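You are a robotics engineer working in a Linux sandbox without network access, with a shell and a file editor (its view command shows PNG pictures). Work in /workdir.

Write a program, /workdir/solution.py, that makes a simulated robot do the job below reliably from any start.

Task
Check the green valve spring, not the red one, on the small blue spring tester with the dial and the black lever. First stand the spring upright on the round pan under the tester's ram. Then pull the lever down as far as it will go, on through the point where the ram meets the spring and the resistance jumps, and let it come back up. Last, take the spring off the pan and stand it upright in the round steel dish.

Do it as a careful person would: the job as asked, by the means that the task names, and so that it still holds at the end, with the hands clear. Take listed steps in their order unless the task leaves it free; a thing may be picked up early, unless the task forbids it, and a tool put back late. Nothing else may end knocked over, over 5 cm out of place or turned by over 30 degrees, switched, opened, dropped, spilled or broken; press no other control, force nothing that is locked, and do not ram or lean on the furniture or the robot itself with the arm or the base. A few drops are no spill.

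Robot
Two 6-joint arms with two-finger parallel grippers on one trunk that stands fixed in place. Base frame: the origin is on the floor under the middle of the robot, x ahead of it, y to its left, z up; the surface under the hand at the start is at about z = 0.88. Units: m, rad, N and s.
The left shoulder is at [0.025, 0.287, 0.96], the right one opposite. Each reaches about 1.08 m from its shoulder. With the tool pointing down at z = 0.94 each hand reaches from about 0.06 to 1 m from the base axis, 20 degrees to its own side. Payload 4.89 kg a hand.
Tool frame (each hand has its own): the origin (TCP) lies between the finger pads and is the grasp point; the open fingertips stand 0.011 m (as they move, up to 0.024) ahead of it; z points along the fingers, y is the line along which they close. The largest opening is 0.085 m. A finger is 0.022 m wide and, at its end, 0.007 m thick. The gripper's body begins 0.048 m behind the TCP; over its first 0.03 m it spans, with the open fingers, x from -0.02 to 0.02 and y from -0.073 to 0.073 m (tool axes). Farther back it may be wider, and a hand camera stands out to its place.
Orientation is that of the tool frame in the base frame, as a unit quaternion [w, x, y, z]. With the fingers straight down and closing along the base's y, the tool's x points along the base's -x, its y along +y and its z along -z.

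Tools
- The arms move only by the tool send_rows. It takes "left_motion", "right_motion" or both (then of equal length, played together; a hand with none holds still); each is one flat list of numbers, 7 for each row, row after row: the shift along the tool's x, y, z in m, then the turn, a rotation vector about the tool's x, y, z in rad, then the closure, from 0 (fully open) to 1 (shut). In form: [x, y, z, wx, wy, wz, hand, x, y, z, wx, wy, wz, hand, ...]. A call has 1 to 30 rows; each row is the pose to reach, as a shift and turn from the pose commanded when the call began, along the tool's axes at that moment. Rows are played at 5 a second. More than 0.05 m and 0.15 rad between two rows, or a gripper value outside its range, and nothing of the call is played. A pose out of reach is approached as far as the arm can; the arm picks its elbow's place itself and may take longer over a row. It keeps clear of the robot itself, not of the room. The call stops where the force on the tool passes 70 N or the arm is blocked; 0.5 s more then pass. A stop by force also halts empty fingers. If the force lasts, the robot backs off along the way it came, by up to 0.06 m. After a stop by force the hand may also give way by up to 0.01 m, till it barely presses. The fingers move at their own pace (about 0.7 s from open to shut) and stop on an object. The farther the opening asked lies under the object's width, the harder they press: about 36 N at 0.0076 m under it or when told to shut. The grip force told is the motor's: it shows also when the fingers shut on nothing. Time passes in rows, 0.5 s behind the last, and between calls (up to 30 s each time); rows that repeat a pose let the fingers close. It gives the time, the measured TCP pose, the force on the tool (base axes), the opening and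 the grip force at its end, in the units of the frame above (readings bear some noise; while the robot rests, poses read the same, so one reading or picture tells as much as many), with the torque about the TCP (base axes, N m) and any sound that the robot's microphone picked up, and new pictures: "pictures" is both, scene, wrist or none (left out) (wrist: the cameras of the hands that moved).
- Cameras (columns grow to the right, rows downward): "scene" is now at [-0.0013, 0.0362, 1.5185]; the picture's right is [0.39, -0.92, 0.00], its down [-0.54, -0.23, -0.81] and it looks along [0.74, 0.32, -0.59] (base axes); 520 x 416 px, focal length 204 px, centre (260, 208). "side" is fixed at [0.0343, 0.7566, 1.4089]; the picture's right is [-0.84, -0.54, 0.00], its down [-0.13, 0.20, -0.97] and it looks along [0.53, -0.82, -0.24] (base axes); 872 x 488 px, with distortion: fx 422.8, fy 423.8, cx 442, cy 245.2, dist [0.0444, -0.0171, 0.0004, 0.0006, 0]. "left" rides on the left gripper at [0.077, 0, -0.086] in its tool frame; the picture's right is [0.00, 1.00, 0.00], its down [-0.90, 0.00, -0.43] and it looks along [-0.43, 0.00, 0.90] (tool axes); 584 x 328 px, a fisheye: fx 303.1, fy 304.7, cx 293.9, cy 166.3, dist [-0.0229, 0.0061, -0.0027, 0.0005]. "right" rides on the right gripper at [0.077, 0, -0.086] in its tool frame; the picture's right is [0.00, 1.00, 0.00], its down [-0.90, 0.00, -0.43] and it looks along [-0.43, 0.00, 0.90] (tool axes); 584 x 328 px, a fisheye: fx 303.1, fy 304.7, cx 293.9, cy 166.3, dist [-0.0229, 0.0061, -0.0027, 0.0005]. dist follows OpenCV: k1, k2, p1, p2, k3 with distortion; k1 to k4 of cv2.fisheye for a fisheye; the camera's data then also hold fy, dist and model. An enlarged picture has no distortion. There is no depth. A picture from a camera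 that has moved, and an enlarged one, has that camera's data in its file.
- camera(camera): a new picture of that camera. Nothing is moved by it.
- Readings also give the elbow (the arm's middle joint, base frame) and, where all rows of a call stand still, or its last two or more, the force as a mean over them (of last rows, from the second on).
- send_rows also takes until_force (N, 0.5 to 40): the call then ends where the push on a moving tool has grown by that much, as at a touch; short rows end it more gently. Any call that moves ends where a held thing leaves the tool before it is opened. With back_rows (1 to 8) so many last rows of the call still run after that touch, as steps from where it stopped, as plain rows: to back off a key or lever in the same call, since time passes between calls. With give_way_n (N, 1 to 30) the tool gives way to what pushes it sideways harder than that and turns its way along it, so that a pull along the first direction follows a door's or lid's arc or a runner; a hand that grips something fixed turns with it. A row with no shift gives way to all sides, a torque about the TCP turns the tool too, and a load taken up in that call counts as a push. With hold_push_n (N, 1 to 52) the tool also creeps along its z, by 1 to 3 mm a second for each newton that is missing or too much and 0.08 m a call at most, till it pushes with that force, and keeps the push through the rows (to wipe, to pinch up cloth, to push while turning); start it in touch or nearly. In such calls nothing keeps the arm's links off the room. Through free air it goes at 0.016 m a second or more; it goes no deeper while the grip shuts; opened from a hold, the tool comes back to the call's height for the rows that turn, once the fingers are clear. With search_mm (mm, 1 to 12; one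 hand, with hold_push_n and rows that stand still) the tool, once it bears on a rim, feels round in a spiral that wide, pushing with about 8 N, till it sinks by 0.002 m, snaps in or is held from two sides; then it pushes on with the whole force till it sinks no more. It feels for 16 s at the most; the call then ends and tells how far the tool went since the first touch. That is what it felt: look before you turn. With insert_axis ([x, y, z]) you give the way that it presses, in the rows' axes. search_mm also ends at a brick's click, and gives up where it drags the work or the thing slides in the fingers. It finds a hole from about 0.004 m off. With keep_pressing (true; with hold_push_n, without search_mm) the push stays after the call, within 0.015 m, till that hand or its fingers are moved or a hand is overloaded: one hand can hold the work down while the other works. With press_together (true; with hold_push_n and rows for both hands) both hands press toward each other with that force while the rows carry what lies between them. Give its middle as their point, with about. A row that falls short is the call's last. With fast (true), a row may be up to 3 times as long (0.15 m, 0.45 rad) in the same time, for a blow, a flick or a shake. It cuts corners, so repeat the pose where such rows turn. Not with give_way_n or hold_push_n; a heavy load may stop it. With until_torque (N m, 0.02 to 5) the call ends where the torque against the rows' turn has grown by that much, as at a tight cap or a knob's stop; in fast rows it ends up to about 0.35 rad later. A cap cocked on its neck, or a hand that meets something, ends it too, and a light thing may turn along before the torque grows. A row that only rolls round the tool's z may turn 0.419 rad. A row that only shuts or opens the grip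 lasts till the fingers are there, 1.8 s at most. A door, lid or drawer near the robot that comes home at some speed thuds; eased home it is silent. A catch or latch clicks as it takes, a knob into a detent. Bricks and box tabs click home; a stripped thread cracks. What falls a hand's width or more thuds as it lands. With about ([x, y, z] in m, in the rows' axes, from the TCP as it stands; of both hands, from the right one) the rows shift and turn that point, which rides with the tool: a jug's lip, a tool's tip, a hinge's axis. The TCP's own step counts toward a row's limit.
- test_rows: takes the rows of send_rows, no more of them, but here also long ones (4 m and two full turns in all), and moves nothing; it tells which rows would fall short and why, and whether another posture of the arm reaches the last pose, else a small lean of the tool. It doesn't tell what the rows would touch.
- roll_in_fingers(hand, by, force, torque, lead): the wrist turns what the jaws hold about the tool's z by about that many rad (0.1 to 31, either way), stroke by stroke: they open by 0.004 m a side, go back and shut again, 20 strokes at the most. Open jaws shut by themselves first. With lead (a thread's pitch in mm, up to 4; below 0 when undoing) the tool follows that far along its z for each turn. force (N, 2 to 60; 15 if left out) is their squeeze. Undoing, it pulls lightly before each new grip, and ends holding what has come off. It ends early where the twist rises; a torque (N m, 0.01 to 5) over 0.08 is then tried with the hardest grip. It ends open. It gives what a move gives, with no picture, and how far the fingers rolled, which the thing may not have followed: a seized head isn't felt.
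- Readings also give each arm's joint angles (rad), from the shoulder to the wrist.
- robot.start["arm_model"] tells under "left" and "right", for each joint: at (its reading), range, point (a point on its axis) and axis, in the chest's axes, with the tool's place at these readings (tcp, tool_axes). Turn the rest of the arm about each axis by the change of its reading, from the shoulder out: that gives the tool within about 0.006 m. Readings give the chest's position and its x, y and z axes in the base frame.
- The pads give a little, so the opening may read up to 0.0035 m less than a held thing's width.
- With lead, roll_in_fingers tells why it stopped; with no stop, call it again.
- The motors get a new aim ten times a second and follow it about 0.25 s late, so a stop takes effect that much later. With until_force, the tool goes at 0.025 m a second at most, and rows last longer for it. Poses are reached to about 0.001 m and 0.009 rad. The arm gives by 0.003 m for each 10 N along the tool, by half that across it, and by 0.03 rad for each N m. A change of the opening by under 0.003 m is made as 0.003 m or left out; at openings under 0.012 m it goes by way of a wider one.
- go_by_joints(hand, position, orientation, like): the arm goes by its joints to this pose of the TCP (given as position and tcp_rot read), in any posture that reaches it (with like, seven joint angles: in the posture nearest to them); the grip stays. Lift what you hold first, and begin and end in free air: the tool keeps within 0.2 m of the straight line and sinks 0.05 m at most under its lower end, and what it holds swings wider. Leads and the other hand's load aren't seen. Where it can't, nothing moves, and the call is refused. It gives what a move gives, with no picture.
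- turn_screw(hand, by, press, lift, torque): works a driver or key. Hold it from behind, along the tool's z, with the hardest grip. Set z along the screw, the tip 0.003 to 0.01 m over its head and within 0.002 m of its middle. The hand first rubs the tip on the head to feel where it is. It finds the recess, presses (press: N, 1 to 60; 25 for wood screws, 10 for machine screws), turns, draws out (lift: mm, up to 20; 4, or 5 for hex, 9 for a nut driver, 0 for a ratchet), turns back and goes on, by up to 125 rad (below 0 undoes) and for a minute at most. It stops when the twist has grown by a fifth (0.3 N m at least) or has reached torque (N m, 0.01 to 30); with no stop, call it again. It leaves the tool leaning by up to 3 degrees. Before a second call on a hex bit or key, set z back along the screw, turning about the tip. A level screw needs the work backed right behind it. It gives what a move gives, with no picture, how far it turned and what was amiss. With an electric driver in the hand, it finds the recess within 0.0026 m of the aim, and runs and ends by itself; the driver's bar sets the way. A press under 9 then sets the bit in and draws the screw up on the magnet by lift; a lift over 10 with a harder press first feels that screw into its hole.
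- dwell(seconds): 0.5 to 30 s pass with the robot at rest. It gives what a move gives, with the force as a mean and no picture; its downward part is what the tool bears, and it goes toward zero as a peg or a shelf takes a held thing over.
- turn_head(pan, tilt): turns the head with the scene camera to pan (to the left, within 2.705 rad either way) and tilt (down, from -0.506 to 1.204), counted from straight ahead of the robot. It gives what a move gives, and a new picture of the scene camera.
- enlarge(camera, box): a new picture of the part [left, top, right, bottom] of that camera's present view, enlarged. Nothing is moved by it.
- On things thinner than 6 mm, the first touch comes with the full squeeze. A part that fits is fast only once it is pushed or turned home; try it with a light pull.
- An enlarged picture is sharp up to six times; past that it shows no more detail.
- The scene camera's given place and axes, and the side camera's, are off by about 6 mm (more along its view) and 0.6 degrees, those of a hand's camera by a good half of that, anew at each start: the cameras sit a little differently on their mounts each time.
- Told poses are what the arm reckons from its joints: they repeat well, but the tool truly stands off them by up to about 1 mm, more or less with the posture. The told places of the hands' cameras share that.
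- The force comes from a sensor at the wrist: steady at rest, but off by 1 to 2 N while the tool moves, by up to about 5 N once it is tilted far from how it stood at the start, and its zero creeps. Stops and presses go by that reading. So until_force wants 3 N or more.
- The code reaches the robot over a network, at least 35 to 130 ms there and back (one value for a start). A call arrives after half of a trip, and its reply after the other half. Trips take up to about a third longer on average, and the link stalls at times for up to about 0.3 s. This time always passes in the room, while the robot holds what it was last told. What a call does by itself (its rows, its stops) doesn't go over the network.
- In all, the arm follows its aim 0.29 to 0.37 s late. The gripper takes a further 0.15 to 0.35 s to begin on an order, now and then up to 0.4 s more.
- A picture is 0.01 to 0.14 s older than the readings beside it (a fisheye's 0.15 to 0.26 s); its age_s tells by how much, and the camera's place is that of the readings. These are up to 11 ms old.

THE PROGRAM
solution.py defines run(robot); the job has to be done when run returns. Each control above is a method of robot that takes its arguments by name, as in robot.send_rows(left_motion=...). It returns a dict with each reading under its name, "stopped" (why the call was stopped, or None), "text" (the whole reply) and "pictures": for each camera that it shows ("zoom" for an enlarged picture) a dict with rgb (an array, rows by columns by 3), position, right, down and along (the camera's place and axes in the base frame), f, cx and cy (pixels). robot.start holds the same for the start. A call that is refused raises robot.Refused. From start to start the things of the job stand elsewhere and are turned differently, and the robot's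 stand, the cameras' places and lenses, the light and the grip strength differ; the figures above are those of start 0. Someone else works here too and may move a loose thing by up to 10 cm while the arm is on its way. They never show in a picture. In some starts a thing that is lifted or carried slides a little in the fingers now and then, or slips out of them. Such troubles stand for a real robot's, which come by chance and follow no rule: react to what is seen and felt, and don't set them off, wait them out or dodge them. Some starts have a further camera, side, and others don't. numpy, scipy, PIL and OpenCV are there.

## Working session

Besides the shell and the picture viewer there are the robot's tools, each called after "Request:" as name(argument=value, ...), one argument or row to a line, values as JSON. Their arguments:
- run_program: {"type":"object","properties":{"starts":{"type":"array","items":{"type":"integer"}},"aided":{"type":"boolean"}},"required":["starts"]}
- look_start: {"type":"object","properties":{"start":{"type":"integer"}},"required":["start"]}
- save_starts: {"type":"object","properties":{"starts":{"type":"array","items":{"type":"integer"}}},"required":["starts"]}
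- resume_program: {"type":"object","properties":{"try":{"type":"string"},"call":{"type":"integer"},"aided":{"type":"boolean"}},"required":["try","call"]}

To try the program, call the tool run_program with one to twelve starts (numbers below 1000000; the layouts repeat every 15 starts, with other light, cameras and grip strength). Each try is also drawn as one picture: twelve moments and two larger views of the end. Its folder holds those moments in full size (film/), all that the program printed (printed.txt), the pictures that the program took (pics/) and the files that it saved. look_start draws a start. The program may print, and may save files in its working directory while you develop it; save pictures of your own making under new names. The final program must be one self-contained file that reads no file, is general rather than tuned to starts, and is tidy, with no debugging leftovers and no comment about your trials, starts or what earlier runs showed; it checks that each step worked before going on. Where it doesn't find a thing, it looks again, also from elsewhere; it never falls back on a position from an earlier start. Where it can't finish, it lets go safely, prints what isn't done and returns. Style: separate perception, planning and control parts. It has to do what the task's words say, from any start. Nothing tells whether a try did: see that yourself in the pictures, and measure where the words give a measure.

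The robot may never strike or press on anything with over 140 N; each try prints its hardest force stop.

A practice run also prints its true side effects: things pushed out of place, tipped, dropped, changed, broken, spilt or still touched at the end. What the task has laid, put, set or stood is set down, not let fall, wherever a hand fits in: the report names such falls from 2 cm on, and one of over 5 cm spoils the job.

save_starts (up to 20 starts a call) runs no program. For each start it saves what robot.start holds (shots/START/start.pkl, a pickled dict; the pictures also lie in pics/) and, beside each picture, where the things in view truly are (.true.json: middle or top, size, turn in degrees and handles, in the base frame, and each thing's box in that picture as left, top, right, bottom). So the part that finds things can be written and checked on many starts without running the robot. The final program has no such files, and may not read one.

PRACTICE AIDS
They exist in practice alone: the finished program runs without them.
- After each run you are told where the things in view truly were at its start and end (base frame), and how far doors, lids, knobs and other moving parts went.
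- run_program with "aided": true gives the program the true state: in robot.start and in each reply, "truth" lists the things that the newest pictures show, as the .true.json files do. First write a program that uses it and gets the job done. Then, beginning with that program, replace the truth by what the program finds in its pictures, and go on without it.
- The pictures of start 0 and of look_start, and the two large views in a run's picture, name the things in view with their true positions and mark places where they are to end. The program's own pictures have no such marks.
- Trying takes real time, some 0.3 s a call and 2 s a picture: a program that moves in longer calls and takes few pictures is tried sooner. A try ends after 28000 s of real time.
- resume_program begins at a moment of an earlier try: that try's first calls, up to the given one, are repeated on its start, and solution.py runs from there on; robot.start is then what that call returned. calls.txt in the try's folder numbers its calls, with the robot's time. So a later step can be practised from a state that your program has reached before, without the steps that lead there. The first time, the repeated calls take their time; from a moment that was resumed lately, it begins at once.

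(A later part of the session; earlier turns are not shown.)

```bash
cd /workdir; ls runs | tail -30; grep -v "aim\|travel" runs/031_start171/log.txt | cut -c1-220 | head -150
```

```text
028_start145
028_start146
028_start147
028_start148
028_start149
029_start148
030_start145
030_start150
030_start151
030_start152
030_start153
030_start154
030_start155
030_start156
030_start157
030_start158
030_start159
030_start160
031_start157
031_start161
031_start162
031_start163
031_start164
031_start165
031_start166
031_start167
031_start168
031_start169
031_start170
031_start171
[  3   0.0]  see#3 scene G (array([ 0.381, -0.639,  0.901]), 1) R - D [ 0.506 -0.324  0.898]
[ 22  22.1] pads [ 0.3309 -0.1029 -0.5636] 0.94
[ 22  22.1]  see#10 scene G (array([ 0.382, -0.632,  0.899]), 1) R [ 0.257 -0.553  0.899] D [ 0.511 -0.322  0.896]
[ 22  22.1]  see#14 scene G - R - D [ 0.511 -0.322  0.896]
[ 22  22.1]  see#18 scene G (array([ 0.382, -0.632,  0.899]), 1) R - D [ 0.511 -0.321  0.896]
[ 22  22.1]  see#22 scene G (array([ 0.373, -0.629,  0.899]), 1) R - D [ 0.511 -0.322  0.896]
[ 22  22.1]  see#9 right G (array([ 0.384, -0.634,  0.899]), 1) R - D -
[ 22  22.1]  see#13 right G (array([ 0.385, -0.635,  0.899]), 1) R - D -
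[ 22  22.1]  see#17 right G (array([ 0.384, -0.634,  0.899]), 1) R - D [ 0.512 -0.323  0.896]
[ 22  22.1]  see#21 right G (array([ 0.385, -0.635,  0.899]), 1) R - D -
[ 22  22.1] survey True right tester [ 0.5711 -0.5702  0.8817] yaw -44.93 mount [ 0.0004 -0.0002 -0.0007  0.0029 -0.0018 -0.0016]
[ 22  22.1] transfer 1.1s ('at [ 0.382 -0.627  0.908] z [ 0.3  -0.84 -0.45] y [-0.94 -0.34  0.  ] open 56 worth 5.8 q5 -2.2', True)
[ 25  44.0]  see#25 right G (array([ 0.383, -0.635,  0.899]), 1) R - D -
[ 27  46.0]  see#27 right G (array([ 0.383, -0.635,  0.899]), 1) R - D -
[ 30  51.4]  see#30 right G - R - D -
[ 30  51.4] by outline True
[ 31  54.3] clasp True 0.0355 43.7 F [-3.5  6.2  2.4]
[ 35  58.9]  see#35 right G - R - D -
[ 35  58.9] HELD NOT SEEN
[ 35  58.9] grip True c [-4.5  0.  12.2] pitch 26.6 true [] w 0.0355
[ 35  58.9] unload 0.1s at [ 0.564 -0.565  0.993] z [ 0.73 -0.51 -0.45] y [-0.57 -0.82  0.  ] open 56 worth 8.3 q5 -1.7
[ 37  62.9]  see#37 right G - R - D -
[ 37  62.9] grip True c [-5.6  0.  14.2] pitch 25.8 true [] w 0.0355
[ 39  66.5]  see#39 right G - R - D -
[ 39  66.5] grip True c [-5.5  0.  13.5] pitch 26.4 true [] w 0.0355
[ 41  70.7] STOP stopped in row 7 (right hand): the force on the tool changed by as much as was asked; the 
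[ 41  72.6] feel True left 35.3 F [-4.9  4.9  4.8] T [ 0.01  0.17 -0.18]
[ 46  79.3]  see#46 right G (array([ 0.571, -0.571,  0.984]), 1) R - D -
[ 46  79.3] lever 0.9s at [ 0.476 -0.543  1.276] z [ 0.77  0.63 -0.14] y [ 0.58 -0.58  0.57] open 56 worth 28.6 q5 0.6
[ 53 101.8] clasp True 0.0256 43.4 F [-15.    4.2   1.3]
[ 87 167.6] lever at -1.8
[ 88 167.6]  see#88 right G (array([ 0.571, -0.571,  0.984]), 1) R - D -
[ 88 167.6] transfer 1.5s ('at [ 0.564 -0.574  1.   ] z [ 0.88  0.32 -0.34] y [ 0.34 -0.94  0.  ] open 56 worth -3.7 q5 0.4', True)
[ 94 191.3]  see#94 right G (array([ 0.572, -0.57 ,  0.984]), 1) R - D -
[ 96 197.5]  see#96 right G (array([ 0.572, -0.57 ,  0.984]), 1) R - D -
[100 206.7] clasp True 0.0344 43.8 F [-5.6 -1.1  4.7]
[104 212.1]  see#104 right G - R - D -
[104 212.1] grip True c [-14.9   0.   14.6] pitch 18.1 true [] w 0.0344
[104 212.1] unload 0.4s at [ 0.514 -0.32   0.931] z [ 0.48  0.82 -0.31] y [ 0.87 -0.5   0.  ] open 56 worth 6.6 q5 0.5
[105 212.1] STOP stopped in row 6 (right hand): the held thing left the tool; the commanded pose is now the
[105 215.9] move miss (array([-0.0318, -0.169 ,  0.0931]), array([ 0.5924,  0.0279, -0.1971])) [-5.4 -1.4  4.9] [-1.346 -0.298  2.409  1.604  0.393  1.026] 
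[106 218.4] Setback: stopped in row 6 (right hand): the held thing left the tool; the commanded pose is now the measured one
[108 220.2]  see#108 right G - R - D -
[109 220.2]  see#109 right G - R - D [ 0.514 -0.324  0.896]
[110 220.2]  see#110 scene G - R - D [ 0.511 -0.319  0.896]
[114 228.4]  see#114 right G (array([ 0.367, -0.628,  0.9  ]), 0) R - D [ 0.51  -0.322  0.896]
[116 235.2]  see#116 right G (array([ 0.381, -0.629,  0.9  ]), 0) R - D -
[116 235.2] transfer 1.9s ('at [ 0.365 -0.632  0.912] z [ 0.57  0.09 -0.82] y [-0.16  0.99  0.  ] open 56 worth -3.1 q5 1.0', True)
[116 235.2] Setback: no free path was found
[116 235.2] transfer 1.9s ('at [ 0.365 -0.632  0.912] z [ 0.57  0.09 -0.82] y [-0.16  0.99  0.  ] open 56 worth -13.1 q5 1.0', True)
[116 235.2] Setback: no free path was found
[116 235.2] transfer 4.2s ('at [ 0.368 -0.631  0.913] z [ 0.35  0.06 -0.93] y [-0.16  0.99  0.  ] open 56 worth 0.3 q5 1.2', False)
[116 235.2] Setback: no free path was found
[116 235.2] transfer 4.2s ('at [ 0.368 -0.631  0.913] z [ 0.35  0.06 -0.93] y [-0.16  0.99  0.  ] open 56 worth -9.7 q5 1.2', False)
[116 235.2] Setback: no free path was found
[116 235.2] transfer 3.6s ('at [ 0.372 -0.622  0.91 ] z [ 0.1  -0.63 -0.77] y [ 0.99  0.16 -0.  ] open 70 worth 7.1 q5 -2.1', False)
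[120 272.4]  see#120 right G (array([ 0.38 , -0.632,  0.9  ]), 0) R - D -
[122 276.4]  see#122 right G (array([ 0.381, -0.63 ,  0.9  ]), 0) R - D -
[125 282.2]  see#125 right G (array([ 0.381, -0.658,  0.9  ]), 0) R - D -
[128 289.1] transfer 1.9s ('at [ 0.371 -0.653  0.91 ] z [ 0.23 -0.6  -0.77] y [ 0.93  0.35 -0.  ] open 70 worth 6.0 q5 -1.9', False)
[130 292.3]  see#130 right G (array([ 0.377, -0.616,  0.9  ]), 0) R - D -
[130 292.3] transfer 2.4s ('at [ 0.36  -0.622  0.91 ] z [ 0.67  0.23 -0.71] y [-0.32  0.95  0.  ] open 56 worth -1.8 q5 0.9', True)
[133 302.6] STOP stopped (right hand): the arm was blocked (upper arm on something outside); the commanded 
[133 304.2] Setback: stopped (right hand): the arm was blocked (upper arm on something outside); the commanded pose is now the measured one
[133 304.2] transfer 2.2s ('at [ 0.362 -0.622  0.912] z [ 0.54  0.19 -0.82] y [-0.32  0.95  0.  ] open 56 worth 4.2 q5 1.0', True)
[134 304.2] STOP stopped (right hand): the arm was blocked (upper arm on something outside); the commanded 
[134 307.7] Setback: stopped (right hand): the arm was blocked (upper arm on something outside); the commanded pose is now the measured one
[134 307.7] transfer 2.2s ('at [ 0.359 -0.622  0.909] z [ 0.7   0.24 -0.67] y [ 0.32 -0.95  0.  ] open 56 worth 3.3 q5 0.9', True)
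[134 307.7] Setback: no free path was found
[134 307.7] transfer 2.2s ('at [ 0.36  -0.622  0.91 ] z [ 0.67  0.23 -0.71] y [-0.32  0.95  0.  ] open 56 worth -5.5 q5 0.9', True)
[134 307.7] Setback: no free path was found
[134 307.7] transfer 2.5s ('at [ 0.362 -0.622  0.912] z [ 0.54  0.19 -0.82] y [-0.32  0.95  0.  ] open 56 worth -5.8 q5 1.0', True)
[135 307.7] STOP stopped in row 2 (right hand): the arm was blocked (upper arm on something outside); the c
[135 318.1] move miss (array([ 0.2637, -0.0327, -0.0595]), array([-0.2478,  0.9069, -0.2619])) [-7.2  1.6  6.6] [-1.775 -0.559  1.969  0.129  0.215 -2.754] 
[135 318.1] Setback: stopped in row 2 (right hand): the arm was blocked (upper arm on something outside); the commanded pose is now the measured one
[135 318.1] transfer 2.1s ('at [ 0.359 -0.622  0.909] z [ 0.7   0.24 -0.67] y [ 0.32 -0.95  0.  ] open 56 worth -6.7 q5 0.9', True)
[135 318.1] Setback: no free path was found
[135 318.1] transfer 1.6s ('at [ 0.358 -0.623  0.907] z [ 0.82  0.28 -0.5 ] y [ 0.32 -0.95  0.  ] open 56 worth 3.1 q5 0.9', True)
[136 318.1] STOP stopped in row 3 (right hand): the arm was blocked (upper arm on something outside); the c
[136 324.7] move miss (array([ 0.3266, -0.0549, -0.0985]), array([0.6954, 0.4248, 2.828 ])) [-6.9  1.7  6.3] [-1.775 -0.557  1.969  0.127  0.215 -2.752] 
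[136 324.7] Setback: stopped in row 3 (right hand): the arm was blocked (upper arm on something outside); the commanded pose is now the measured one
[136 324.7] transfer 1.6s ('at [ 0.358 -0.623  0.907] z [ 0.82  0.28 -0.5 ] y [ 0.32 -0.95  0.  ] open 56 worth -6.9 q5 0.9', True)
[137 324.7] STOP stopped in row 3 (right hand): the arm was blocked; the commanded pose is now the measured
[137 328.9] move miss (array([ 0.3265, -0.0552, -0.0972]), array([0.6896, 0.419 , 2.8274])) [-6.6  1.6  6.2] [-1.773 -0.559  1.97   0.141  0.216 -2.735] 
[137 328.9] Setback: stopped in row 3 (right hand): the arm was blocked; the commanded pose is now the measured one
[137 328.9] transfer 3.8s ('at [ 0.37  -0.619  0.913] z [-0. -0. -1.] y [ 0.95  0.32 -0.  ] open 70 worth 10.1 q5 1.6', False)
[138 328.9] STOP stopped in row 1 (right hand): the arm was blocked (upper arm on something outside); the c
[139 335.1] STOP stopped in row 2 (right hand): the arm was blocked (upper arm on something outside); the c
[139 336.1] move miss (array([ 0.2459, -0.013 , -0.0083]), array([0.9884, 1.2319, 0.9016])) [-6.6  1.8  5.9] [-1.773 -0.557  1.97   0.134  0.213 -2.745] 
[139 336.1] Setback: stopped in row 2 (right hand): the arm was blocked (upper arm on something outside); the commanded pose is now the measured one
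[139 336.1] transfer 3.9s ('at [ 0.369 -0.616  0.913] z [ 0.06 -0.16 -0.98] y [ 0.95  0.32 -0.  ] open 70 worth 7.8 q5 1.6', False)
[140 336.1] STOP stopped in row 2 (right hand): the arm was blocked (upper arm on something outside); the c
[140 341.6] move miss (array([ 0.2483, -0.0007, -0.0124]), array([1.0449, 1.0847, 0.7998])) [-7.   1.8  5.8] [-1.773 -0.557  1.97   0.138  0.213 -2.742] 
[140 341.6] Setback: stopped in row 2 (right hand): the arm was blocked (upper arm on something outside); the commanded pose is now the measured one
[140 341.6] transfer 3.9s ('at [ 0.372 -0.623  0.912] z [-0.11  0.32 -0.94] y [ 0.95  0.32 -0.  ] open 70 worth 6.6 q5 1.5', False)
[140 341.6] Setback: no free path was found
[140 341.6] transfer 3.9s ('at [ 0.37  -0.619  0.913] z [-0. -0. -1.] y [-0.32  0.95  0.  ] open 56 worth 8.1 q5 1.6', False)
[141 341.6] STOP stopped in row 1 (right hand): the arm was blocked (upper arm on something outside); the c
[142 351.1] STOP stopped in row 2 (right hand): the arm was blocked (upper arm on something outside); the c
[142 352.0] move miss (array([ 0.2457, -0.0122, -0.0084]), array([-0.1679,  1.5106, -0.3477])) [-7.   1.9  6. ] [-1.772 -0.559  1.97   0.138  0.211 -2.745] 
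[142 352.0] Setback: stopped in row 2 (right hand): the arm was blocked (upper arm on something outside); the commanded pose is now the measured one
[142 352.0] transfer 3.7s ('at [ 0.37  -0.619  0.913] z [-0. -0. -1.] y [ 0.32 -0.95 -0.  ] open 56 worth 7.1 q5 1.6', False)
[143 352.0] STOP stopped (right hand): the arm was blocked (upper arm on something outside); the commanded 
[143 357.0] Setback: stopped (right hand): the arm was blocked (upper arm on something outside); the commanded pose is now the measured one
[143 357.0] transfer 3.7s ('at [ 0.367 -0.61   0.91 ] z [ 0.21 -0.61 -0.77] y [ 0.95  0.32 -0.  ] open 70 worth 1.0 q5 -2.0', False)
[144 357.0] STOP stopped in row 1 (right hand): the arm was blocked (upper arm on something outside); the c
[144 362.4] Setback: no free path was found
[144 362.4] transfer 3.4s ('at [ 0.369 -0.614  0.912] z [ 0.11 -0.32 -0.94] y [ 0.95  0.32 -0.  ] open 70 worth 0.8 q5 -1.7', False)
[145 362.4] STOP stopped (right hand): the arm was blocked (upper arm on something outside); the commanded 
[145 366.8] Setback: stopped (right hand): the arm was blocked (upper arm on something outside); the commanded pose is now the measured one
[145 366.8] transfer 3.5s ('at [ 0.37  -0.619  0.913] z [-0. -0. -1.] y [ 0.95  0.32 -0.  ] open 70 worth 0.1 q5 1.6', False)
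[146 366.8] STOP stopped (right hand): the arm was blocked (upper arm on something outside); the commanded 
[146 371.3] Setback: stopped (right hand): the arm was blocked (upper arm on something outside); the commanded pose is now the measured one
[146 371.3] transfer 3.4s ('at [ 0.367 -0.609  0.908] z [ 0.25 -0.72 -0.64] y [ 0.95  0.32 -0.  ] open 70 worth 0.0 q5 -2.2', False)
[146 371.3] Setback: no free path was found
[146 371.3] transfer 3.2s ('at [ 0.369 -0.616  0.913] z [ 0.06 -0.16 -0.98] y [ 0.95  0.32 -0.  ] open 70 worth -2.2 q5 1.6', False)
[147 371.3] STOP stopped in row 2 (right hand): the arm was blocked (upper arm on something outside); the c
[147 379.4] move miss (array([ 0.2478, -0.0011, -0.012 ]), array([1.0447, 1.0807, 0.7987])) [-6.5  1.8  6. ] [-1.77  -0.56   1.972  0.154  0.211 -2.724] 
[147 379.4] Setback: stopped in row 2 (right hand): the arm was blocked (upper arm on something outside); the commanded pose is now the measured one
[147 379.4] transfer 3.4s ('at [ 0.372 -0.623  0.912] z [-0.11  0.32 -0.94] y [ 0.95  0.32 -0.  ] open 70 worth -3.4 q5 1.5', False)
[147 379.4] Setback: no free path was found
[147 379.4] transfer 3.5s ('at [ 0.37  -0.619  0.913] z [-0. -0. -1.] y [-0.32  0.95  0.  ] open 56 worth -1.9 q5 1.6', False)
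[148 379.4] STOP stopped in row 1 (right hand): the arm was blocked (upper arm on something outside); the c
[149 388.2] STOP stopped in row 2 (right hand): the arm was blocked (upper arm on something outside); the c
[149 389.5] move miss (array([ 0.244 , -0.0132, -0.0086]), array([-0.1631,  1.5085, -0.3501])) [-6.9  1.8  6.4] [-1.768 -0.562  1.976  0.157  0.211 -2.724] 
[149 389.5] Setback: stopped in row 2 (right hand): the arm was blocked (upper arm on something outside); the commanded pose is now the measured one
[149 389.5] transfer 3.8s ('at [ 0.37  -0.619  0.913] z [-0. -0. -1.] y [-0.95 -0.32  0.  ] open 70 worth 9.1 q5 1.6', False)
[150 389.5] STOP stopped in row 1 (right hand): the arm was blocked (upper arm on something outside); the c
[151 395.0] STOP stopped in row 2 (right hand): the arm was blocked (upper arm on something outside); the c
[151 396.0] move miss (array([ 0.2439, -0.0122, -0.0087]), array([-1.3548,  1.0871, -1.56  ])) [-7.1  1.6  6.3] [-1.768 -0.562  1.976  0.159  0.211 -2.724] 
[151 396.0] Setback: stopped in row 2 (right hand): the arm was blocked (upper arm on something outside); the commanded pose is now the measured one
[151 396.0] transfer 3.9s ('at [ 0.369 -0.616  0.913] z [ 0.06 -0.16 -0.98] y [-0.95 -0.32  0.  ] open 70 worth 7.3 q5 1.6', False)
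[152 396.0] STOP stopped in row 2 (right hand): the arm was blocked (upper arm on something outside); the c
[152 402.2] move miss (array([ 0.2462,  0.0005, -0.0125]), array([-1.2376,  1.1862, -1.7019])) [-7.   1.7  5.9] [-1.766 -0.562  1.977  0.164  0.209 -2.723] 
[152 402.2] Setback: stopped in row 2 (right hand): the arm was blocked (upper arm on something outside); the commanded pose is now the measured one
[152 402.2] transfer 4.0s ('at [ 0.372 -0.623  0.912] z [-0.11  0.32 -0.94] y [-0.95 -0.32  0.  ] open 70 worth 4.7 q5 1.5', False)
[152 402.2] Setback: no free path was found
[152 402.2] Setback: no free path was found
[152 402.2] Setback: no free path was found
[152 402.2] Stopped: too many setbacks. Not done: stand the spring in the dish; take the hand away
[152 402.2] END
```

```bash
cd /workdir; wc -l src/*; cat src/d_planning.py
```

```text
   209 src/a_geometry.py
   125 src/b_shapes.py
   337 src/c_perception.py
   371 src/c_things.py
    50 src/c_world.py
    60 src/c_zeyes.py
   494 src/d_planning.py
   603 src/e_control.py
  2249 total
# ======================================================================================
# Planning
# ======================================================================================

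JOINTS = [0, 1, 3, 4, 5, 6]  # of the seven readings, the six that move
WRIST_SINGULAR = 0.3
HANDLE_WIDTH = 2 * LEVER_HANDLE.radius
HANDLE_OPENING = 0.056
PLAYS = (0.022, 0.01)  # how much wider than the spring the fingers open: as a rule, and if cramped
LEAST_GAP = 0.0035
TRAVEL_GAP = 0.022
LIFT = 0.005
EDGE_MARGIN = 0.1  # the spring is carried this far behind the bench's edge where it can be
PARKED = np.array([-0.15, -0.15, 0.85, 0.7, 1.57, -0.15])


def swing(axis, a, b, value, sign):
    """An angle about the axis that turns a till its product with b has the given value."""
    fixed = dot(axis, a) * dot(axis, b)
    cosine, sine = dot(a, b) - fixed, dot(np.cross(a, b), axis)
    with np.errstate(invalid="ignore"):
        return np.arctan2(sine, cosine) + sign * np.arccos((value - fixed) / np.hypot(cosine, sine))


class Arm:
    """Kinematics of an arm with three parallel middle joints, and balls along its links."""

    def __init__(self, model, chest):
        self.zero = np.array(model["at"])[JOINTS]
        self.limits = np.array(model["range"])[JOINTS].T
        self.points = apply(chest, np.array(model["point"])[JOINTS])
        self.axes = unit(np.array(model["axis"])[JOINTS] @ chest[:3, :3].T)
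        tool_turn = Rotation.from_matrix(np.array(model["tool_axes"]).T).as_matrix()
        self.tool_zero = chest @ pose_of(model["tcp"], tool_turn)
        base, shoulder, elbow, first, second, flange = self.points
        self.wrist = wrist = second + self.axes[4] * ((flange - second) @ self.axes[4])
        self.branch = min(product((1, -1), repeat=2), key=lambda branch: min(
            np.nan_to_num(effort(self.zero, self._solve(self.tool_zero, flip, branch)), nan=99)
            for flip in (1, -1)))
        inward = self.axes[1] * ((shoulder - elbow) @ self.axes[1])
        rods = [(0, base, base - 0.1 * Z, 0.075), (1, shoulder, elbow + inward, 0.062),
                (2, elbow + inward, elbow, 0.062), (2, elbow, first, 0.05),
                (3, first - 0.03 * unit(second - first), second, 0.048),
                (4, second - 0.03 * unit(wrist - second), wrist, 0.048),
                (4, wrist - 0.03 * unit(flange - wrist), (wrist + flange) / 2, 0.046)]
        balls = [(link, centre, radius) for link, start, end, radius in rods for centre
                 in np.linspace(start, end, int(np.linalg.norm(end - start) / 0.04) + 2)]
        balls += [(5, centre, radius) for centre, radius
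                  in zip(apply(self.tool_zero, HAND_BALLS.centres), HAND_BALLS.radii)]
        self.ball_links, self.ball_centres, self.ball_radii = map(np.array, zip(*balls))

    def _links(self, angles):
        links, turns = [np.eye(4)], np.moveaxis(angles - self.zero, -1, 0)
        for point, axis, angle in zip(self.points, self.axes, turns):
            axes = turn(axis, angle)
            links.append(links[-1] @ pose_of(point - axes @ point, axes))
        return np.stack(links[1:], -3)

    def tool(self, angles):
        return self._links(angles)[..., 5, :, :] @ self.tool_zero

    def balls(self, angles):
        links = self._links(angles)[..., self.ball_links, :, :]
        return rotate(links[..., :3, :3], self.ball_centres) + links[..., :3, 3]

    def _solve(self, poses, flip, branch):
        p, w = self.points, self.axes
        moved = poses @ inverse(self.tool_zero)
        wrist = apply(moved, [self.wrist])[..., 0, :] - p[0]
        first = swing(w[0], w[1], wrist, w[1] @ (self.wrist - p[0]), branch[0])
        rest = turn(w[0], -first) @ moved[..., :3, :3]
        fifth = swing(w[4], w[5], w[1], (rest @ w[5]) @ w[1], flip)
        middle = angle_about(w[1], turn(w[4], fifth) @ w[5], rest @ w[5])
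        sixth = angle_about(w[5], w[4], turn(w[4], -fifth) @ turn(w[1], -middle) @ rest @ w[4])
        reach = (p[0] - p[1] + rotate(turn(w[0], -first), wrist)
                 - turn(w[1], middle) @ (self.wrist - p[3]))
        upper, lower = p[2] - p[1], p[3] - p[2]
        third = swing(w[2], lower, upper, (dot(reach, reach) - upper @ upper - lower @ lower) / 2,
                      branch[1])
        second = angle_about(w[1], upper + turn(w[2], third) @ lower, reach)
        fourth = (middle - second - third * (w[1] @ w[2])) * (w[1] @ w[3])
        angles = self.zero + np.stack([first, second, third, fourth, fifth, sixth], -1)
        return self.limits.mean(0) + wrap(angles - self.limits.mean(0))

    def solve(self, poses, flip):
        """Joint angles for tool poses, with the wrist flipped either way; NaN out of reach."""
        return self._solve(poses, flip, self.branch)

    def flip_of(self, angles):
        return min((1, -1), key=lambda flip: np.nan_to_num(
            effort(angles, self.solve(self.tool(angles), flip)), nan=99))

    def slack(self, angles):
        """How far (rad) the arm is from a joint's stop, a straight elbow or a straight wrist."""
        room = np.minimum(angles - self.limits[0], self.limits[1] - angles).min(-1) - 0.1
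        room = np.minimum(room, np.minimum(angles[..., 2], np.abs(angles[..., 4])) - WRIST_SINGULAR)
        return np.nan_to_num(room, nan=-1)

    def follows(self, angles):
        """The least slack along paths of joint angles; below zero where a path jumps."""
        smooth = np.abs(np.diff(angles, axis=-2)).max((-1, -2)) < 0.6
        return np.where(smooth, self.slack(angles).min(-1), -1)


def joint_line(start, end):
    return np.linspace(start, end, int(effort(start, end) / 0.025) + 2)[1:]


def effort(start, end):
    return np.abs(end - start) @ [1, 1, 1, 0.5, 0.5, 0.3]


def grip_on_spring(pitch, height, setback, roll=0):
    """The tool's pose in the spring's frame."""
    axes = tool_axes(0, pitch * DEG) @ turn(Z, roll * DEG)
    return pose_of(height * Z - setback * axes[:, 2], axes)


def grip_width(held):
    return SPRING_LENGTH if is_held_by_ends(held) else 2 * COIL_RADIUS


def lying_at(spot, headings=np.arange(12) * 30 * DEG):
    """Poses of a spring that lies on a spot of the bench."""
    axes = turn(Z, headings) @ turn(Y, np.pi / 2)
    return pose_of(spot + SPRING_RADIUS * Z - axes[:, :, 2] * SPRING_LENGTH / 2, axes)


STANDING_GRIPS = [grip_on_spring(*values) for values in (
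    (23, 0.023, 0.008), (20, 0.031, 0.008), (24, 0.028, 0.01), (27, 0.022, 0.01),
    (35, 0.028, 0.006), (50, 0.028, 0.006), (65, 0.028, 0.006), (90, 0.028, 0.006),
    (65, 0.037, 0.008), (90, 0.037, 0.008))]
RIGHTING_GRIPS = [grip_on_spring(pitch, 0.025, 0.0145, roll)
                  for pitch, roll in ((21, 0), (27, 0), (35, 0), (45, 0), (48, 180), (60, 180))]
TOPPLING_GRIPS = [UPSIDE_DOWN @ grip for grip in RIGHTING_GRIPS]
SHIFTING_GRIPS = ([grip_on_spring(0, SPRING_LENGTH / 2, 0.0135, roll) for roll in (0, 90, 180, 270)]
                  + RIGHTING_GRIPS[::2] + TOPPLING_GRIPS[::2]
                  + [grip_on_spring(0, height, 0.0155, roll)
                     for height, roll in product((0.008, SPRING_LENGTH - 0.008), (0, 180))]
                  + [grip_on_spring(0, SPRING_LENGTH / 2, 0.019, roll) @ pose_of(aside * X)
                     for roll, aside in product((90, 270), (-0.011, 0.011))])
# The shut hand with the lower edge of its fingertips on the origin.
ROLLING_POSES = np.array([pose_of(axes=tool_axes(0, pitch * DEG))
                          @ pose_of((0.009, 0, -0.024), turn(Z, roll))
                          for pitch, roll in product((85, 70, 55, 44, 33), (0, np.pi))])
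ROLLING_STROKE = 0.028
# Ways out of a grip: lift first, then back along the tool, back on the level, and up.
APPROACHES = ((LIFT, 0.08, 0, 0.03), (LIFT, 0, 0.12, 0), (0.042, 0, 0.1, 0), (0.055, 0.06, 0, 0),
              (0.065, 0.025, 0, 0))
# First and last legs of a path round things: up, and back from the tester.
DETOURS = ((0, 0), (0.04, 0), (0, 0.06), (0.08, 0.04), (0.15, 0), (0.15, 0.1), (0.25, 0.1))
ROUND_ABOUT = pose_of(axes=turn(Z, np.arange(36) * 10 * DEG))


@dataclass
class Way:
    """Straight legs from a hover pose in free air, by a corner, to a pose at work."""
    poses: np.ndarray
    angles: np.ndarray  # at the hover pose
    opening: float
    worth: float


@dataclass
class Transfer:
    """How to take the spring, and the spring poses that it then goes to."""
    pick: Way
    goals: np.ndarray
    worth: float
    direct: bool = False


class Planner:
    """Finds poses and paths for one arm that keep clear of the world and of the robot."""

    def __init__(self, world, arm, angles, other_arm, held=None, failed=()):
        self.world, self.arm, self.angles, self.held, self.failed = world, arm, angles, held, failed
        self.fixed = world.obstacles()
        self.robot = [other_arm, *TRUNK]
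        self.lever = [Group(world.tester @ lever_swing(world.lever), TESTER_LEVER)]
        self.spring = [] if world.green is None else [Group(world.green, [SPRING])]

    def failures(self, angles):
        """How often a way to about these postures has gone wrong."""
        return sum(np.abs(angles - failed).max(-1) < 0.2 for failed in self.failed)

    def fall_risk(self, places):
        """From 0 to 1: how much harm a spring that sinks or slips at each place might do.

        It might fall far into the dish, catch on its rim, or hit the red spring.
        """
        x, y, height = np.moveaxis(places - self.world.dish, -1, 0)
        over = np.interp(np.hypot(x, y) - 0.4 * height, [0.03, 0.07], [1, 0])
        risk = over * np.interp(height, [0.095, 0.125, 0.2], [0.1, 0.7, 1])
        for red in self.world.reds:
            aside = np.linalg.norm((places - spring_middle(red))[..., :2], axis=-1)
            over = np.interp(aside, [0.045, 0.075], [1, 0])
            risk = np.maximum(risk, over * np.interp(height, [0.115, 0.135], [1, 0.5]))
        return risk

    # ---- Gaps -------------------------------------------------------------------------

    def hand_gap(self, poses, opening, solids):
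        return nearest(solids, apply(poses, hand_points(round(opening, 3)))).min(-1)

    def load_gap(self, poses, held):
        points = apply(poses @ held, SPRING.skin(0.012))
        return nearest(self.fixed + self.lever, points).min(-1)

    def arm_gap(self, angles):
        arm, links = self.arm, self.arm.ball_links
        centres, radii = arm.balls(angles), arm.ball_radii
        beyond_elbow = (links >= 2) & (links < 5)
        room = nearest(self.fixed + self.lever + self.spring, centres[..., beyond_elbow, :])
        gaps = [room - radii[beyond_elbow],
                nearest(self.robot, centres[..., links >= 2, :]) - radii[links >= 2] - 0.03]
        for inner, outer, spare in ((links <= 2, links == 5, 0.018),
                                    (links <= 1, links >= 3, 0.033)):
            offsets = centres[..., inner, None, :] - centres[..., None, outer, :]
            spans = np.linalg.norm(offsets, axis=-1) - radii[inner, None] - radii[outer]
            gaps.append(spans.min(-1) - spare)
        return np.concatenate(gaps, -1).min(-1)

    def travel_gap(self, angles, opening):
        poses = self.arm.tool(angles)
        gap = np.minimum(self.arm_gap(angles),
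                         self.hand_gap(poses, opening, self.fixed + self.lever + self.spring))
        if self.held is None:
            return gap
        return np.minimum(gap, self.load_gap(poses, self.held) + 0.005)

    # ---- Travel through free air ------------------------------------------------------

    def _leave(self, angles, offset):
        """Joint angles along a straight shift of the tool, or None."""
        start = self.arm.tool(angles)
        poses = line(start, shifted(start, offset), 0.012)
        path = np.vstack([angles, self.arm.solve(poses, self.arm.flip_of(angles))])
        return path if self.arm.follows(path) > -0.08 else None

    def _detours(self, goal):
        back = -self.world.tester[:3, 0]
        offsets = [rise * Z + retreat * back for rise, retreat in DETOURS]
        outs = [self._leave(self.angles, offset) for offset in offsets]
        ins = [self._leave(goal, offset) for offset in offsets]
        pairs = sorted(product(range(len(offsets)), repeat=2), key=sum)
        pairs = [(outs[i], ins[j][::-1]) for i, j in pairs
                 if outs[i] is not None and ins[j] is not None]
        yield joint_line(self.angles, goal)
        for out, back_in in pairs:
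            yield np.vstack([out, joint_line(out[-1], back_in[0]), back_in])
        chance = np.random.default_rng(0)
        for _ in range(150 if pairs else 0):
            out, back_in = pairs[chance.integers(len(pairs))]
            via = (out[-1] + back_in[0]) / 2 + chance.normal(0, [0.3, 0.3, 0.4, 0.8, 0.8, 0.8])
            via = np.clip(via, self.arm.limits[0] + 0.3, self.arm.limits[1] - 0.3)
            if abs(via[4]) > WRIST_SINGULAR:
                legs = joint_line(out[-1], via), joint_line(via, back_in[0])
                yield np.vstack([out, *legs, back_in])

    def _hazard(self, path):
        """Ranks paths for a carried spring: by nearness to the bench's edge, then by exposure."""
        places = self.arm.tool(path)[:, :3, 3]
        inland = self.world.clutter.inland(places)
        shortfall = min(EDGE_MARGIN, inland[0], inland[-1]) - inland.min()
        strides = np.linalg.norm(np.diff(places, axis=0), axis=1)
        exposure = strides @ (1 + 4 * self.fall_risk(places[1:]))
        exposure += 0.15 * effort(path[:-1], path[1:]).sum()
        return np.digitize(shortfall, [0.015, 0.06]), exposure

    def travel(self, goal, opening):
        """A path of joint angles to the goal and the gap at each of its steps, or None."""
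        ends = np.array([self.angles, goal])
        end_gaps, end_places = self.travel_gap(ends, opening), self.arm.tool(ends)[:, :3, 3]
        paths = self._detours(goal)
        for path in paths if self.held is None else sorted(paths, key=self._hazard):
            spans = np.linalg.norm(self.arm.tool(path)[:, None, :3, 3] - end_places, axis=-1)
            needed = np.minimum((end_gaps - 0.002 + 0.05 * spans).min(1), TRAVEL_GAP)
            needed[np.abs(path[:, 4]) < WRIST_SINGULAR] = 0.03
            if np.all(self.travel_gap(path[::8], opening) > needed[::8]):
                gaps = self.travel_gap(path, opening)
                if np.all(gaps > needed):
                    return path, gaps
        return None

    def viewpoints(self, target, heading, pitch, distance):
        """Joint angles from which the hand's camera sees a target, nearest to the wish first."""
        changes = lattice(np.arange(-60, 61, 12), [-12, 0, 12, 24], [-0.06, 0, 0.06])
        wishes = changes + [heading, pitch, distance]
        axes = self.world.tester[:3, :3] @ tool_axes(wishes[:, 0] * DEG, (wishes[:, 1] - 22) * DEG)
        eyes = target - wishes[:, 2:] * rotate(axes, turn(Y, -22 * DEG) @ Z)
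        poses = pose_of(eyes - axes @ HAND_CAMERA[:3, 3], axes)
        found = []
        for flip in (1, -1):
            angles = self.arm.solve(poses, flip)
            usable = self.arm.slack(angles) > 0.05
            angles, miss = angles[usable], np.abs(changes[usable]) @ [1 / 12, 1 / 8, 10]
            clear = self.travel_gap(angles, FULL_OPENING) > 0.04 if usable.any() else usable[:0]
            costs = miss + 0.3 * effort(self.angles, angles) + 3 * (angles[:, 4] > 0)
            found += zip(costs[clear], angles[clear])
        return [angles for _, angles in sorted(found, key=lambda pair: pair[0])[:4]]

    # ---- Taking and setting down the spring -------------------------------------------

    def feasible(self, finals, openings):
        """Those tool poses that the arm reaches with the hand clear: poses, flips and gaps."""
        slack = np.stack([self.arm.slack(self.arm.solve(finals, flip)) for flip in (1, -1)], -1)
        gaps = np.where(slack.max(-1) > 0, np.inf, 0)
        for opening, solid in product(openings, self.fixed + self.lever):
            left = gaps > LEAST_GAP
            gaps[left] = np.minimum(gaps[left], self.hand_gap(finals[left], opening, [solid]))
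        rows, sides = np.nonzero((slack > 0) & (gaps > LEAST_GAP)[:, None])
        return finals[rows], 1 - 2 * sides, gaps[rows]

    def stances(self, springs, grip, play):
        """The feasible tool poses with that grip on any of the springs."""
        finals = (springs[:, None] @ ROUND_ABOUT @ grip).reshape(-1, 4, 4)
        finals = finals[(np.abs(finals[:, 2, 1]) < 0.1) & (finals[:, 2, 2] < -0.1)]
        width = grip_width(inverse(grip))
        return self.feasible(finals, (width + play, width))

    def way_to(self, stances, opening, start, held=None):
        """The best way to any of the stances, to take the spring or to set it down."""
        finals, flips, gaps = (np.repeat(values, len(APPROACHES), axis=0) for values in stances)
        lift, back, level_back, rise = np.tile(APPROACHES, (len(stances[0]), 1)).T[..., None]
        corners = lift * Z
        hovers = corners + rise * Z - finals[:, :3, 2] * (back + level_back * (X + Y))
        shifts = np.concatenate([np.linspace(hovers, corners, 8, axis=1),
                                 corners[:, None] * [[0.7], [0.4], [0]]], 1)
        poses = shifted(finals[:, None], shifts)
        angles = self.arm.solve(poses, flips[:, None])
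        slack = self.arm.follows(angles)
        failures = self.failures(angles[:, -1])
        from_above, extra_high = lift[:, 0] > LIFT, lift[:, 0] > 0.06
        flips_wrist = angles[:, 0, 4] * start[4] < 0
        near_edge = np.maximum(EDGE_MARGIN - self.world.clutter.inland(poses[:, 0, :3, 3]), 0)
        risk = self.fall_risk(poses[:, :8, :3, 3]).mean(1)
        if held is not None:
            carry = np.linspace(self.arm.tool(start)[:3, 3], poses[:, 0, :3, 3], 8)
            risk += self.fall_risk(carry).mean(0)
        bonus = (0.01 * np.minimum(slack, 0.3) + 0.004 * from_above * (held is not None)
                 - 0.001 * effort(start, angles[:, 0]) - 0.004 * flips_wrist - 0.001 * extra_high
                 - 0.01 * failures - 0.08 * near_edge - 0.02 * risk - 0.02 * hovers[:, 2])

        def worth(rows):
            return np.minimum(gaps[rows], 0.012) + 0.1 * np.minimum(gaps[rows], 0.03) + bonus[rows]

        def best(rows, count):
            rows = rows[gaps[rows] > LEAST_GAP]
            return rows[np.argsort(-worth(rows))[:count]]

        usable = (slack > 0) & (np.linalg.norm(hovers, axis=1) > 0.075) & (failures < 2)
        rows = best(np.flatnonzero(usable), 300)
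        gaps[rows] = np.minimum(gaps[rows], self.arm_gap(angles[rows][:, ::5]).min(-1) - 0.008)
        rows, solids = best(rows, 150), self.fixed + self.lever
        gaps[rows] *= self.hand_gap(poses[rows, 0], opening, solids) > 0.015
        if held is not None:
            gaps[rows] = np.minimum(gaps[rows], 2 * self.load_gap(poses[rows, :8], held).min(-1))
        rows = best(rows, 40)
        gaps[rows] = np.minimum(gaps[rows], self.hand_gap(poses[rows], opening, solids).min(-1))
        return next((Way(poses[row, [0, 7, -1]], angles[row, 0], opening, worth(row))
                     for row in best(rows, 1)), None)

    def way_to_unload(self, goals):
        """The way to set the held spring down at a goal or, failing that, on the bench."""
        spots = self.free_spots(self.arm.tool(self.angles)[:3, 3])
        choices = [goals, *(pose_of(spot)[None] for spot in spots), *map(lying_at, spots)]
        ways = (self.way_to(self.stances(places, inverse(self.held), play),
                            grip_width(self.held) + play, self.angles, self.held)
                for places, play in product(choices, PLAYS))
        return next(filter(None, ways), None)

    def transfer(self, spring, goals, grips, plays=PLAYS):
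        """The best way to take the spring that also lets it be set down at a goal, or None."""
        options = []
        for play, grip in product(plays, grips):
            if len(options) >= (3 if play == plays[0] else 1):
                break
            held = inverse(grip)
            picks = self.stances(spring[None], grip, play)
            puts = self.stances(goals if len(picks[0]) else goals[:0], grip, plays[0])
            pick = len(puts[0]) and self.way_to(picks, grip_width(held) + play, self.angles)
            put = pick and self.way_to(puts, grip_width(held) + plays[0], pick.angles, held)
            if put:
                options.append(Transfer(pick, goals, pick.worth + put.worth))
        return max(options, key=lambda option: option.worth, default=None)

    def free_spots(self, near):
        """Places on the bench with room all round, best first."""
        spots = apply(self.world.tester, lattice(np.arange(-0.3, -0.1, 0.02),
                                                 np.arange(-0.3, 0.3, 0.02), [0]))
        others = [solid for solid in self.fixed if not isinstance(solid, Box)]
        room = np.minimum(nearest(others, spots + 0.02 * Z), 0.11)
        bare, inland = self.world.clutter.elbow_room(spots), self.world.clutter.inland(spots)
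        worth = (room + np.minimum(bare, 0.08) + 0.5 * np.minimum(inland, 0.13)
                 - 0.1 * np.linalg.norm(spots - near, axis=1))
        worth[(room < 0.045) | (bare < 0.04) | (inland < 0.06)] = -np.inf
        chosen = []
        while worth.max() > -np.inf and len(chosen) < 4:
            chosen.append(spots[worth.argmax()])
            worth[np.linalg.norm(spots - chosen[-1], axis=1) < 0.06] = -np.inf
        return chosen

    def next_transfer(self, goals):
        """The move that brings the spring to a goal, or else nearer to it by way of the bench."""
        spring = self.world.green
        standing, lying = is_upright(spring), is_lying(spring)
        grips = STANDING_GRIPS if standing else RIGHTING_GRIPS if lying else []
        direct = self.transfer(spring, goals, grips, PLAYS[:1])
        if direct:
            return replace(direct, direct=True)
        stands = pose_of(np.reshape(self.free_spots(spring[:3, 3]), (-1, 3)))
        for stand in stands:
            step = self.transfer(spring, stand[None], grips)
            if step and self.transfer(stand, goals, STANDING_GRIPS[::2], PLAYS[:1]):
                return step
        for stand in () if standing else stands:
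            lies = [lie for lie in lying_at(stand[:3, 3])[::2]
                    if self.transfer(lie, stand[None], RIGHTING_GRIPS[2:3], PLAYS[:1])]
            step = lies and self.transfer(spring, np.array(lies),
                                          SHIFTING_GRIPS if lying else TOPPLING_GRIPS)
            if step:
                return step
        if not (standing or lying):
            return self.transfer(spring, stands[:1] @ UPSIDE_DOWN, UPSIDE_DOWN @ STANDING_GRIPS)
        return None

    def way_to_roll(self):
        """A way onto the top of a hemmed-in spring, or None, and the shift that frees it."""
        spring = self.world.green
        rise = SPRING_RADIUS if is_lying(spring) else SPRING_LENGTH / 2
        top, draws = spring_middle(spring) + rise * Z, ROLLING_STROKE * ROUND_ABOUT[:, :3, 0]
        rolled = top + draws / 2
        inland = self.world.clutter.inland(rolled)
        room = np.minimum(nearest(self.fixed, rolled), inland - 0.04) - np.maximum(inland - 0.36, 0)
        draw = draws[np.argmax(room - 0.15 * np.abs(draws @ spring[:3, 2]))]
        for share in (-0.15, 0) if is_lying(spring) else (0.3,):
            finals = pose_of(top + share * draw) @ ROUND_ABOUT[:, None] @ ROLLING_POSES
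            finals = finals.reshape(-1, 4, 4)
            clear = self.hand_gap(shifted(finals, draw), 0, self.fixed + self.lever) > LEAST_GAP
            way = self.way_to(self.feasible(finals[clear], [0]), 0, self.angles)
            if way:
                break
        return way, draw

    # ---- The lever --------------------------------------------------------------------

    def way_to_lever(self):
        """A grip on the handle that the arm can keep all through the lever's travel, or None."""
        handle = pose_of(PIVOT + 0.176 * LEVER_REST,
                         np.column_stack([np.cross(np.cross(-Y, LEVER_REST), -LEVER_REST),
                                          np.cross(-Y, LEVER_REST), -LEVER_REST]))
        sweep = self.world.tester @ lever_swing(np.linspace(0, LEVER_TRAVEL + 4 * DEG, 12))
        options = []
        leans = (-80, -65, -50, -35, -20, 20, 35, 50, 65, 80)
        for roll, lean, side, flip in product(range(-90, 91, 30), leans, (0, np.pi), (1, -1)):
            grip = handle @ pose_of(axes=turn(Z, roll * DEG) @ turn(Y, lean * DEG) @ turn(Z, side))
            grip = grip @ pose_of(-0.002 * Z)
            final = self.world.tester @ lever_swing(self.world.lever) @ grip
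            approach = final @ pose_of(np.linspace(-0.08, 0, 5)[:, None] * Z)
            angles = [self.arm.solve(poses, flip) for poses in (approach, sweep @ grip)]
            slack = min(self.arm.follows(path) for path in angles)
            if slack < 0 or self.hand_gap(approach, HANDLE_OPENING, self.lever).min() < LEAST_GAP:
                continue
            gap = min(self.hand_gap(np.vstack([approach, sweep @ grip]), HANDLE_OPENING,
                                    self.fixed + self.spring).min(),
                      self.arm_gap(np.vstack(angles)).min())
            if gap > 0.01:
                worth = (min(gap, 0.03) + 0.05 * min(slack, 0.3) - 0.00015 * abs(roll)
                         - 0.0001 * abs(abs(lean) - 50) - 0.001 * effort(self.angles, angles[0][0]))
                worth -= 0.01 * self.failures(angles[0][-1])
                options.append(Way(approach[::2], angles[0][0], HANDLE_OPENING, worth))
        return max(options, key=lambda way: way.worth, default=None)


def pan_goals(world):
    return (world.tester @ pose_of(PAN_SEAT.end))[None]


def is_on_pan(world):
    foot = apply(inverse(world.tester), [world.green[:3, 3]])[0]
    return is_upright(world.green) and np.linalg.norm(foot - PAN_SEAT.end) < 0.009


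def is_in_dish(world):
    offset = world.green[:2, 3] - world.dish[:2]
    return is_upright(world.green) and np.linalg.norm(offset) < DISH_FLOOR_RADIUS - SPRING_RADIUS


def dish_goals(world):
    offsets = np.vstack([0 * X, 0.012 * turn(Z, np.arange(6) * 60 * DEG)[:, :, 0]])
    return pose_of(world.dish + DISH_FLOOR * Z + offsets)
```

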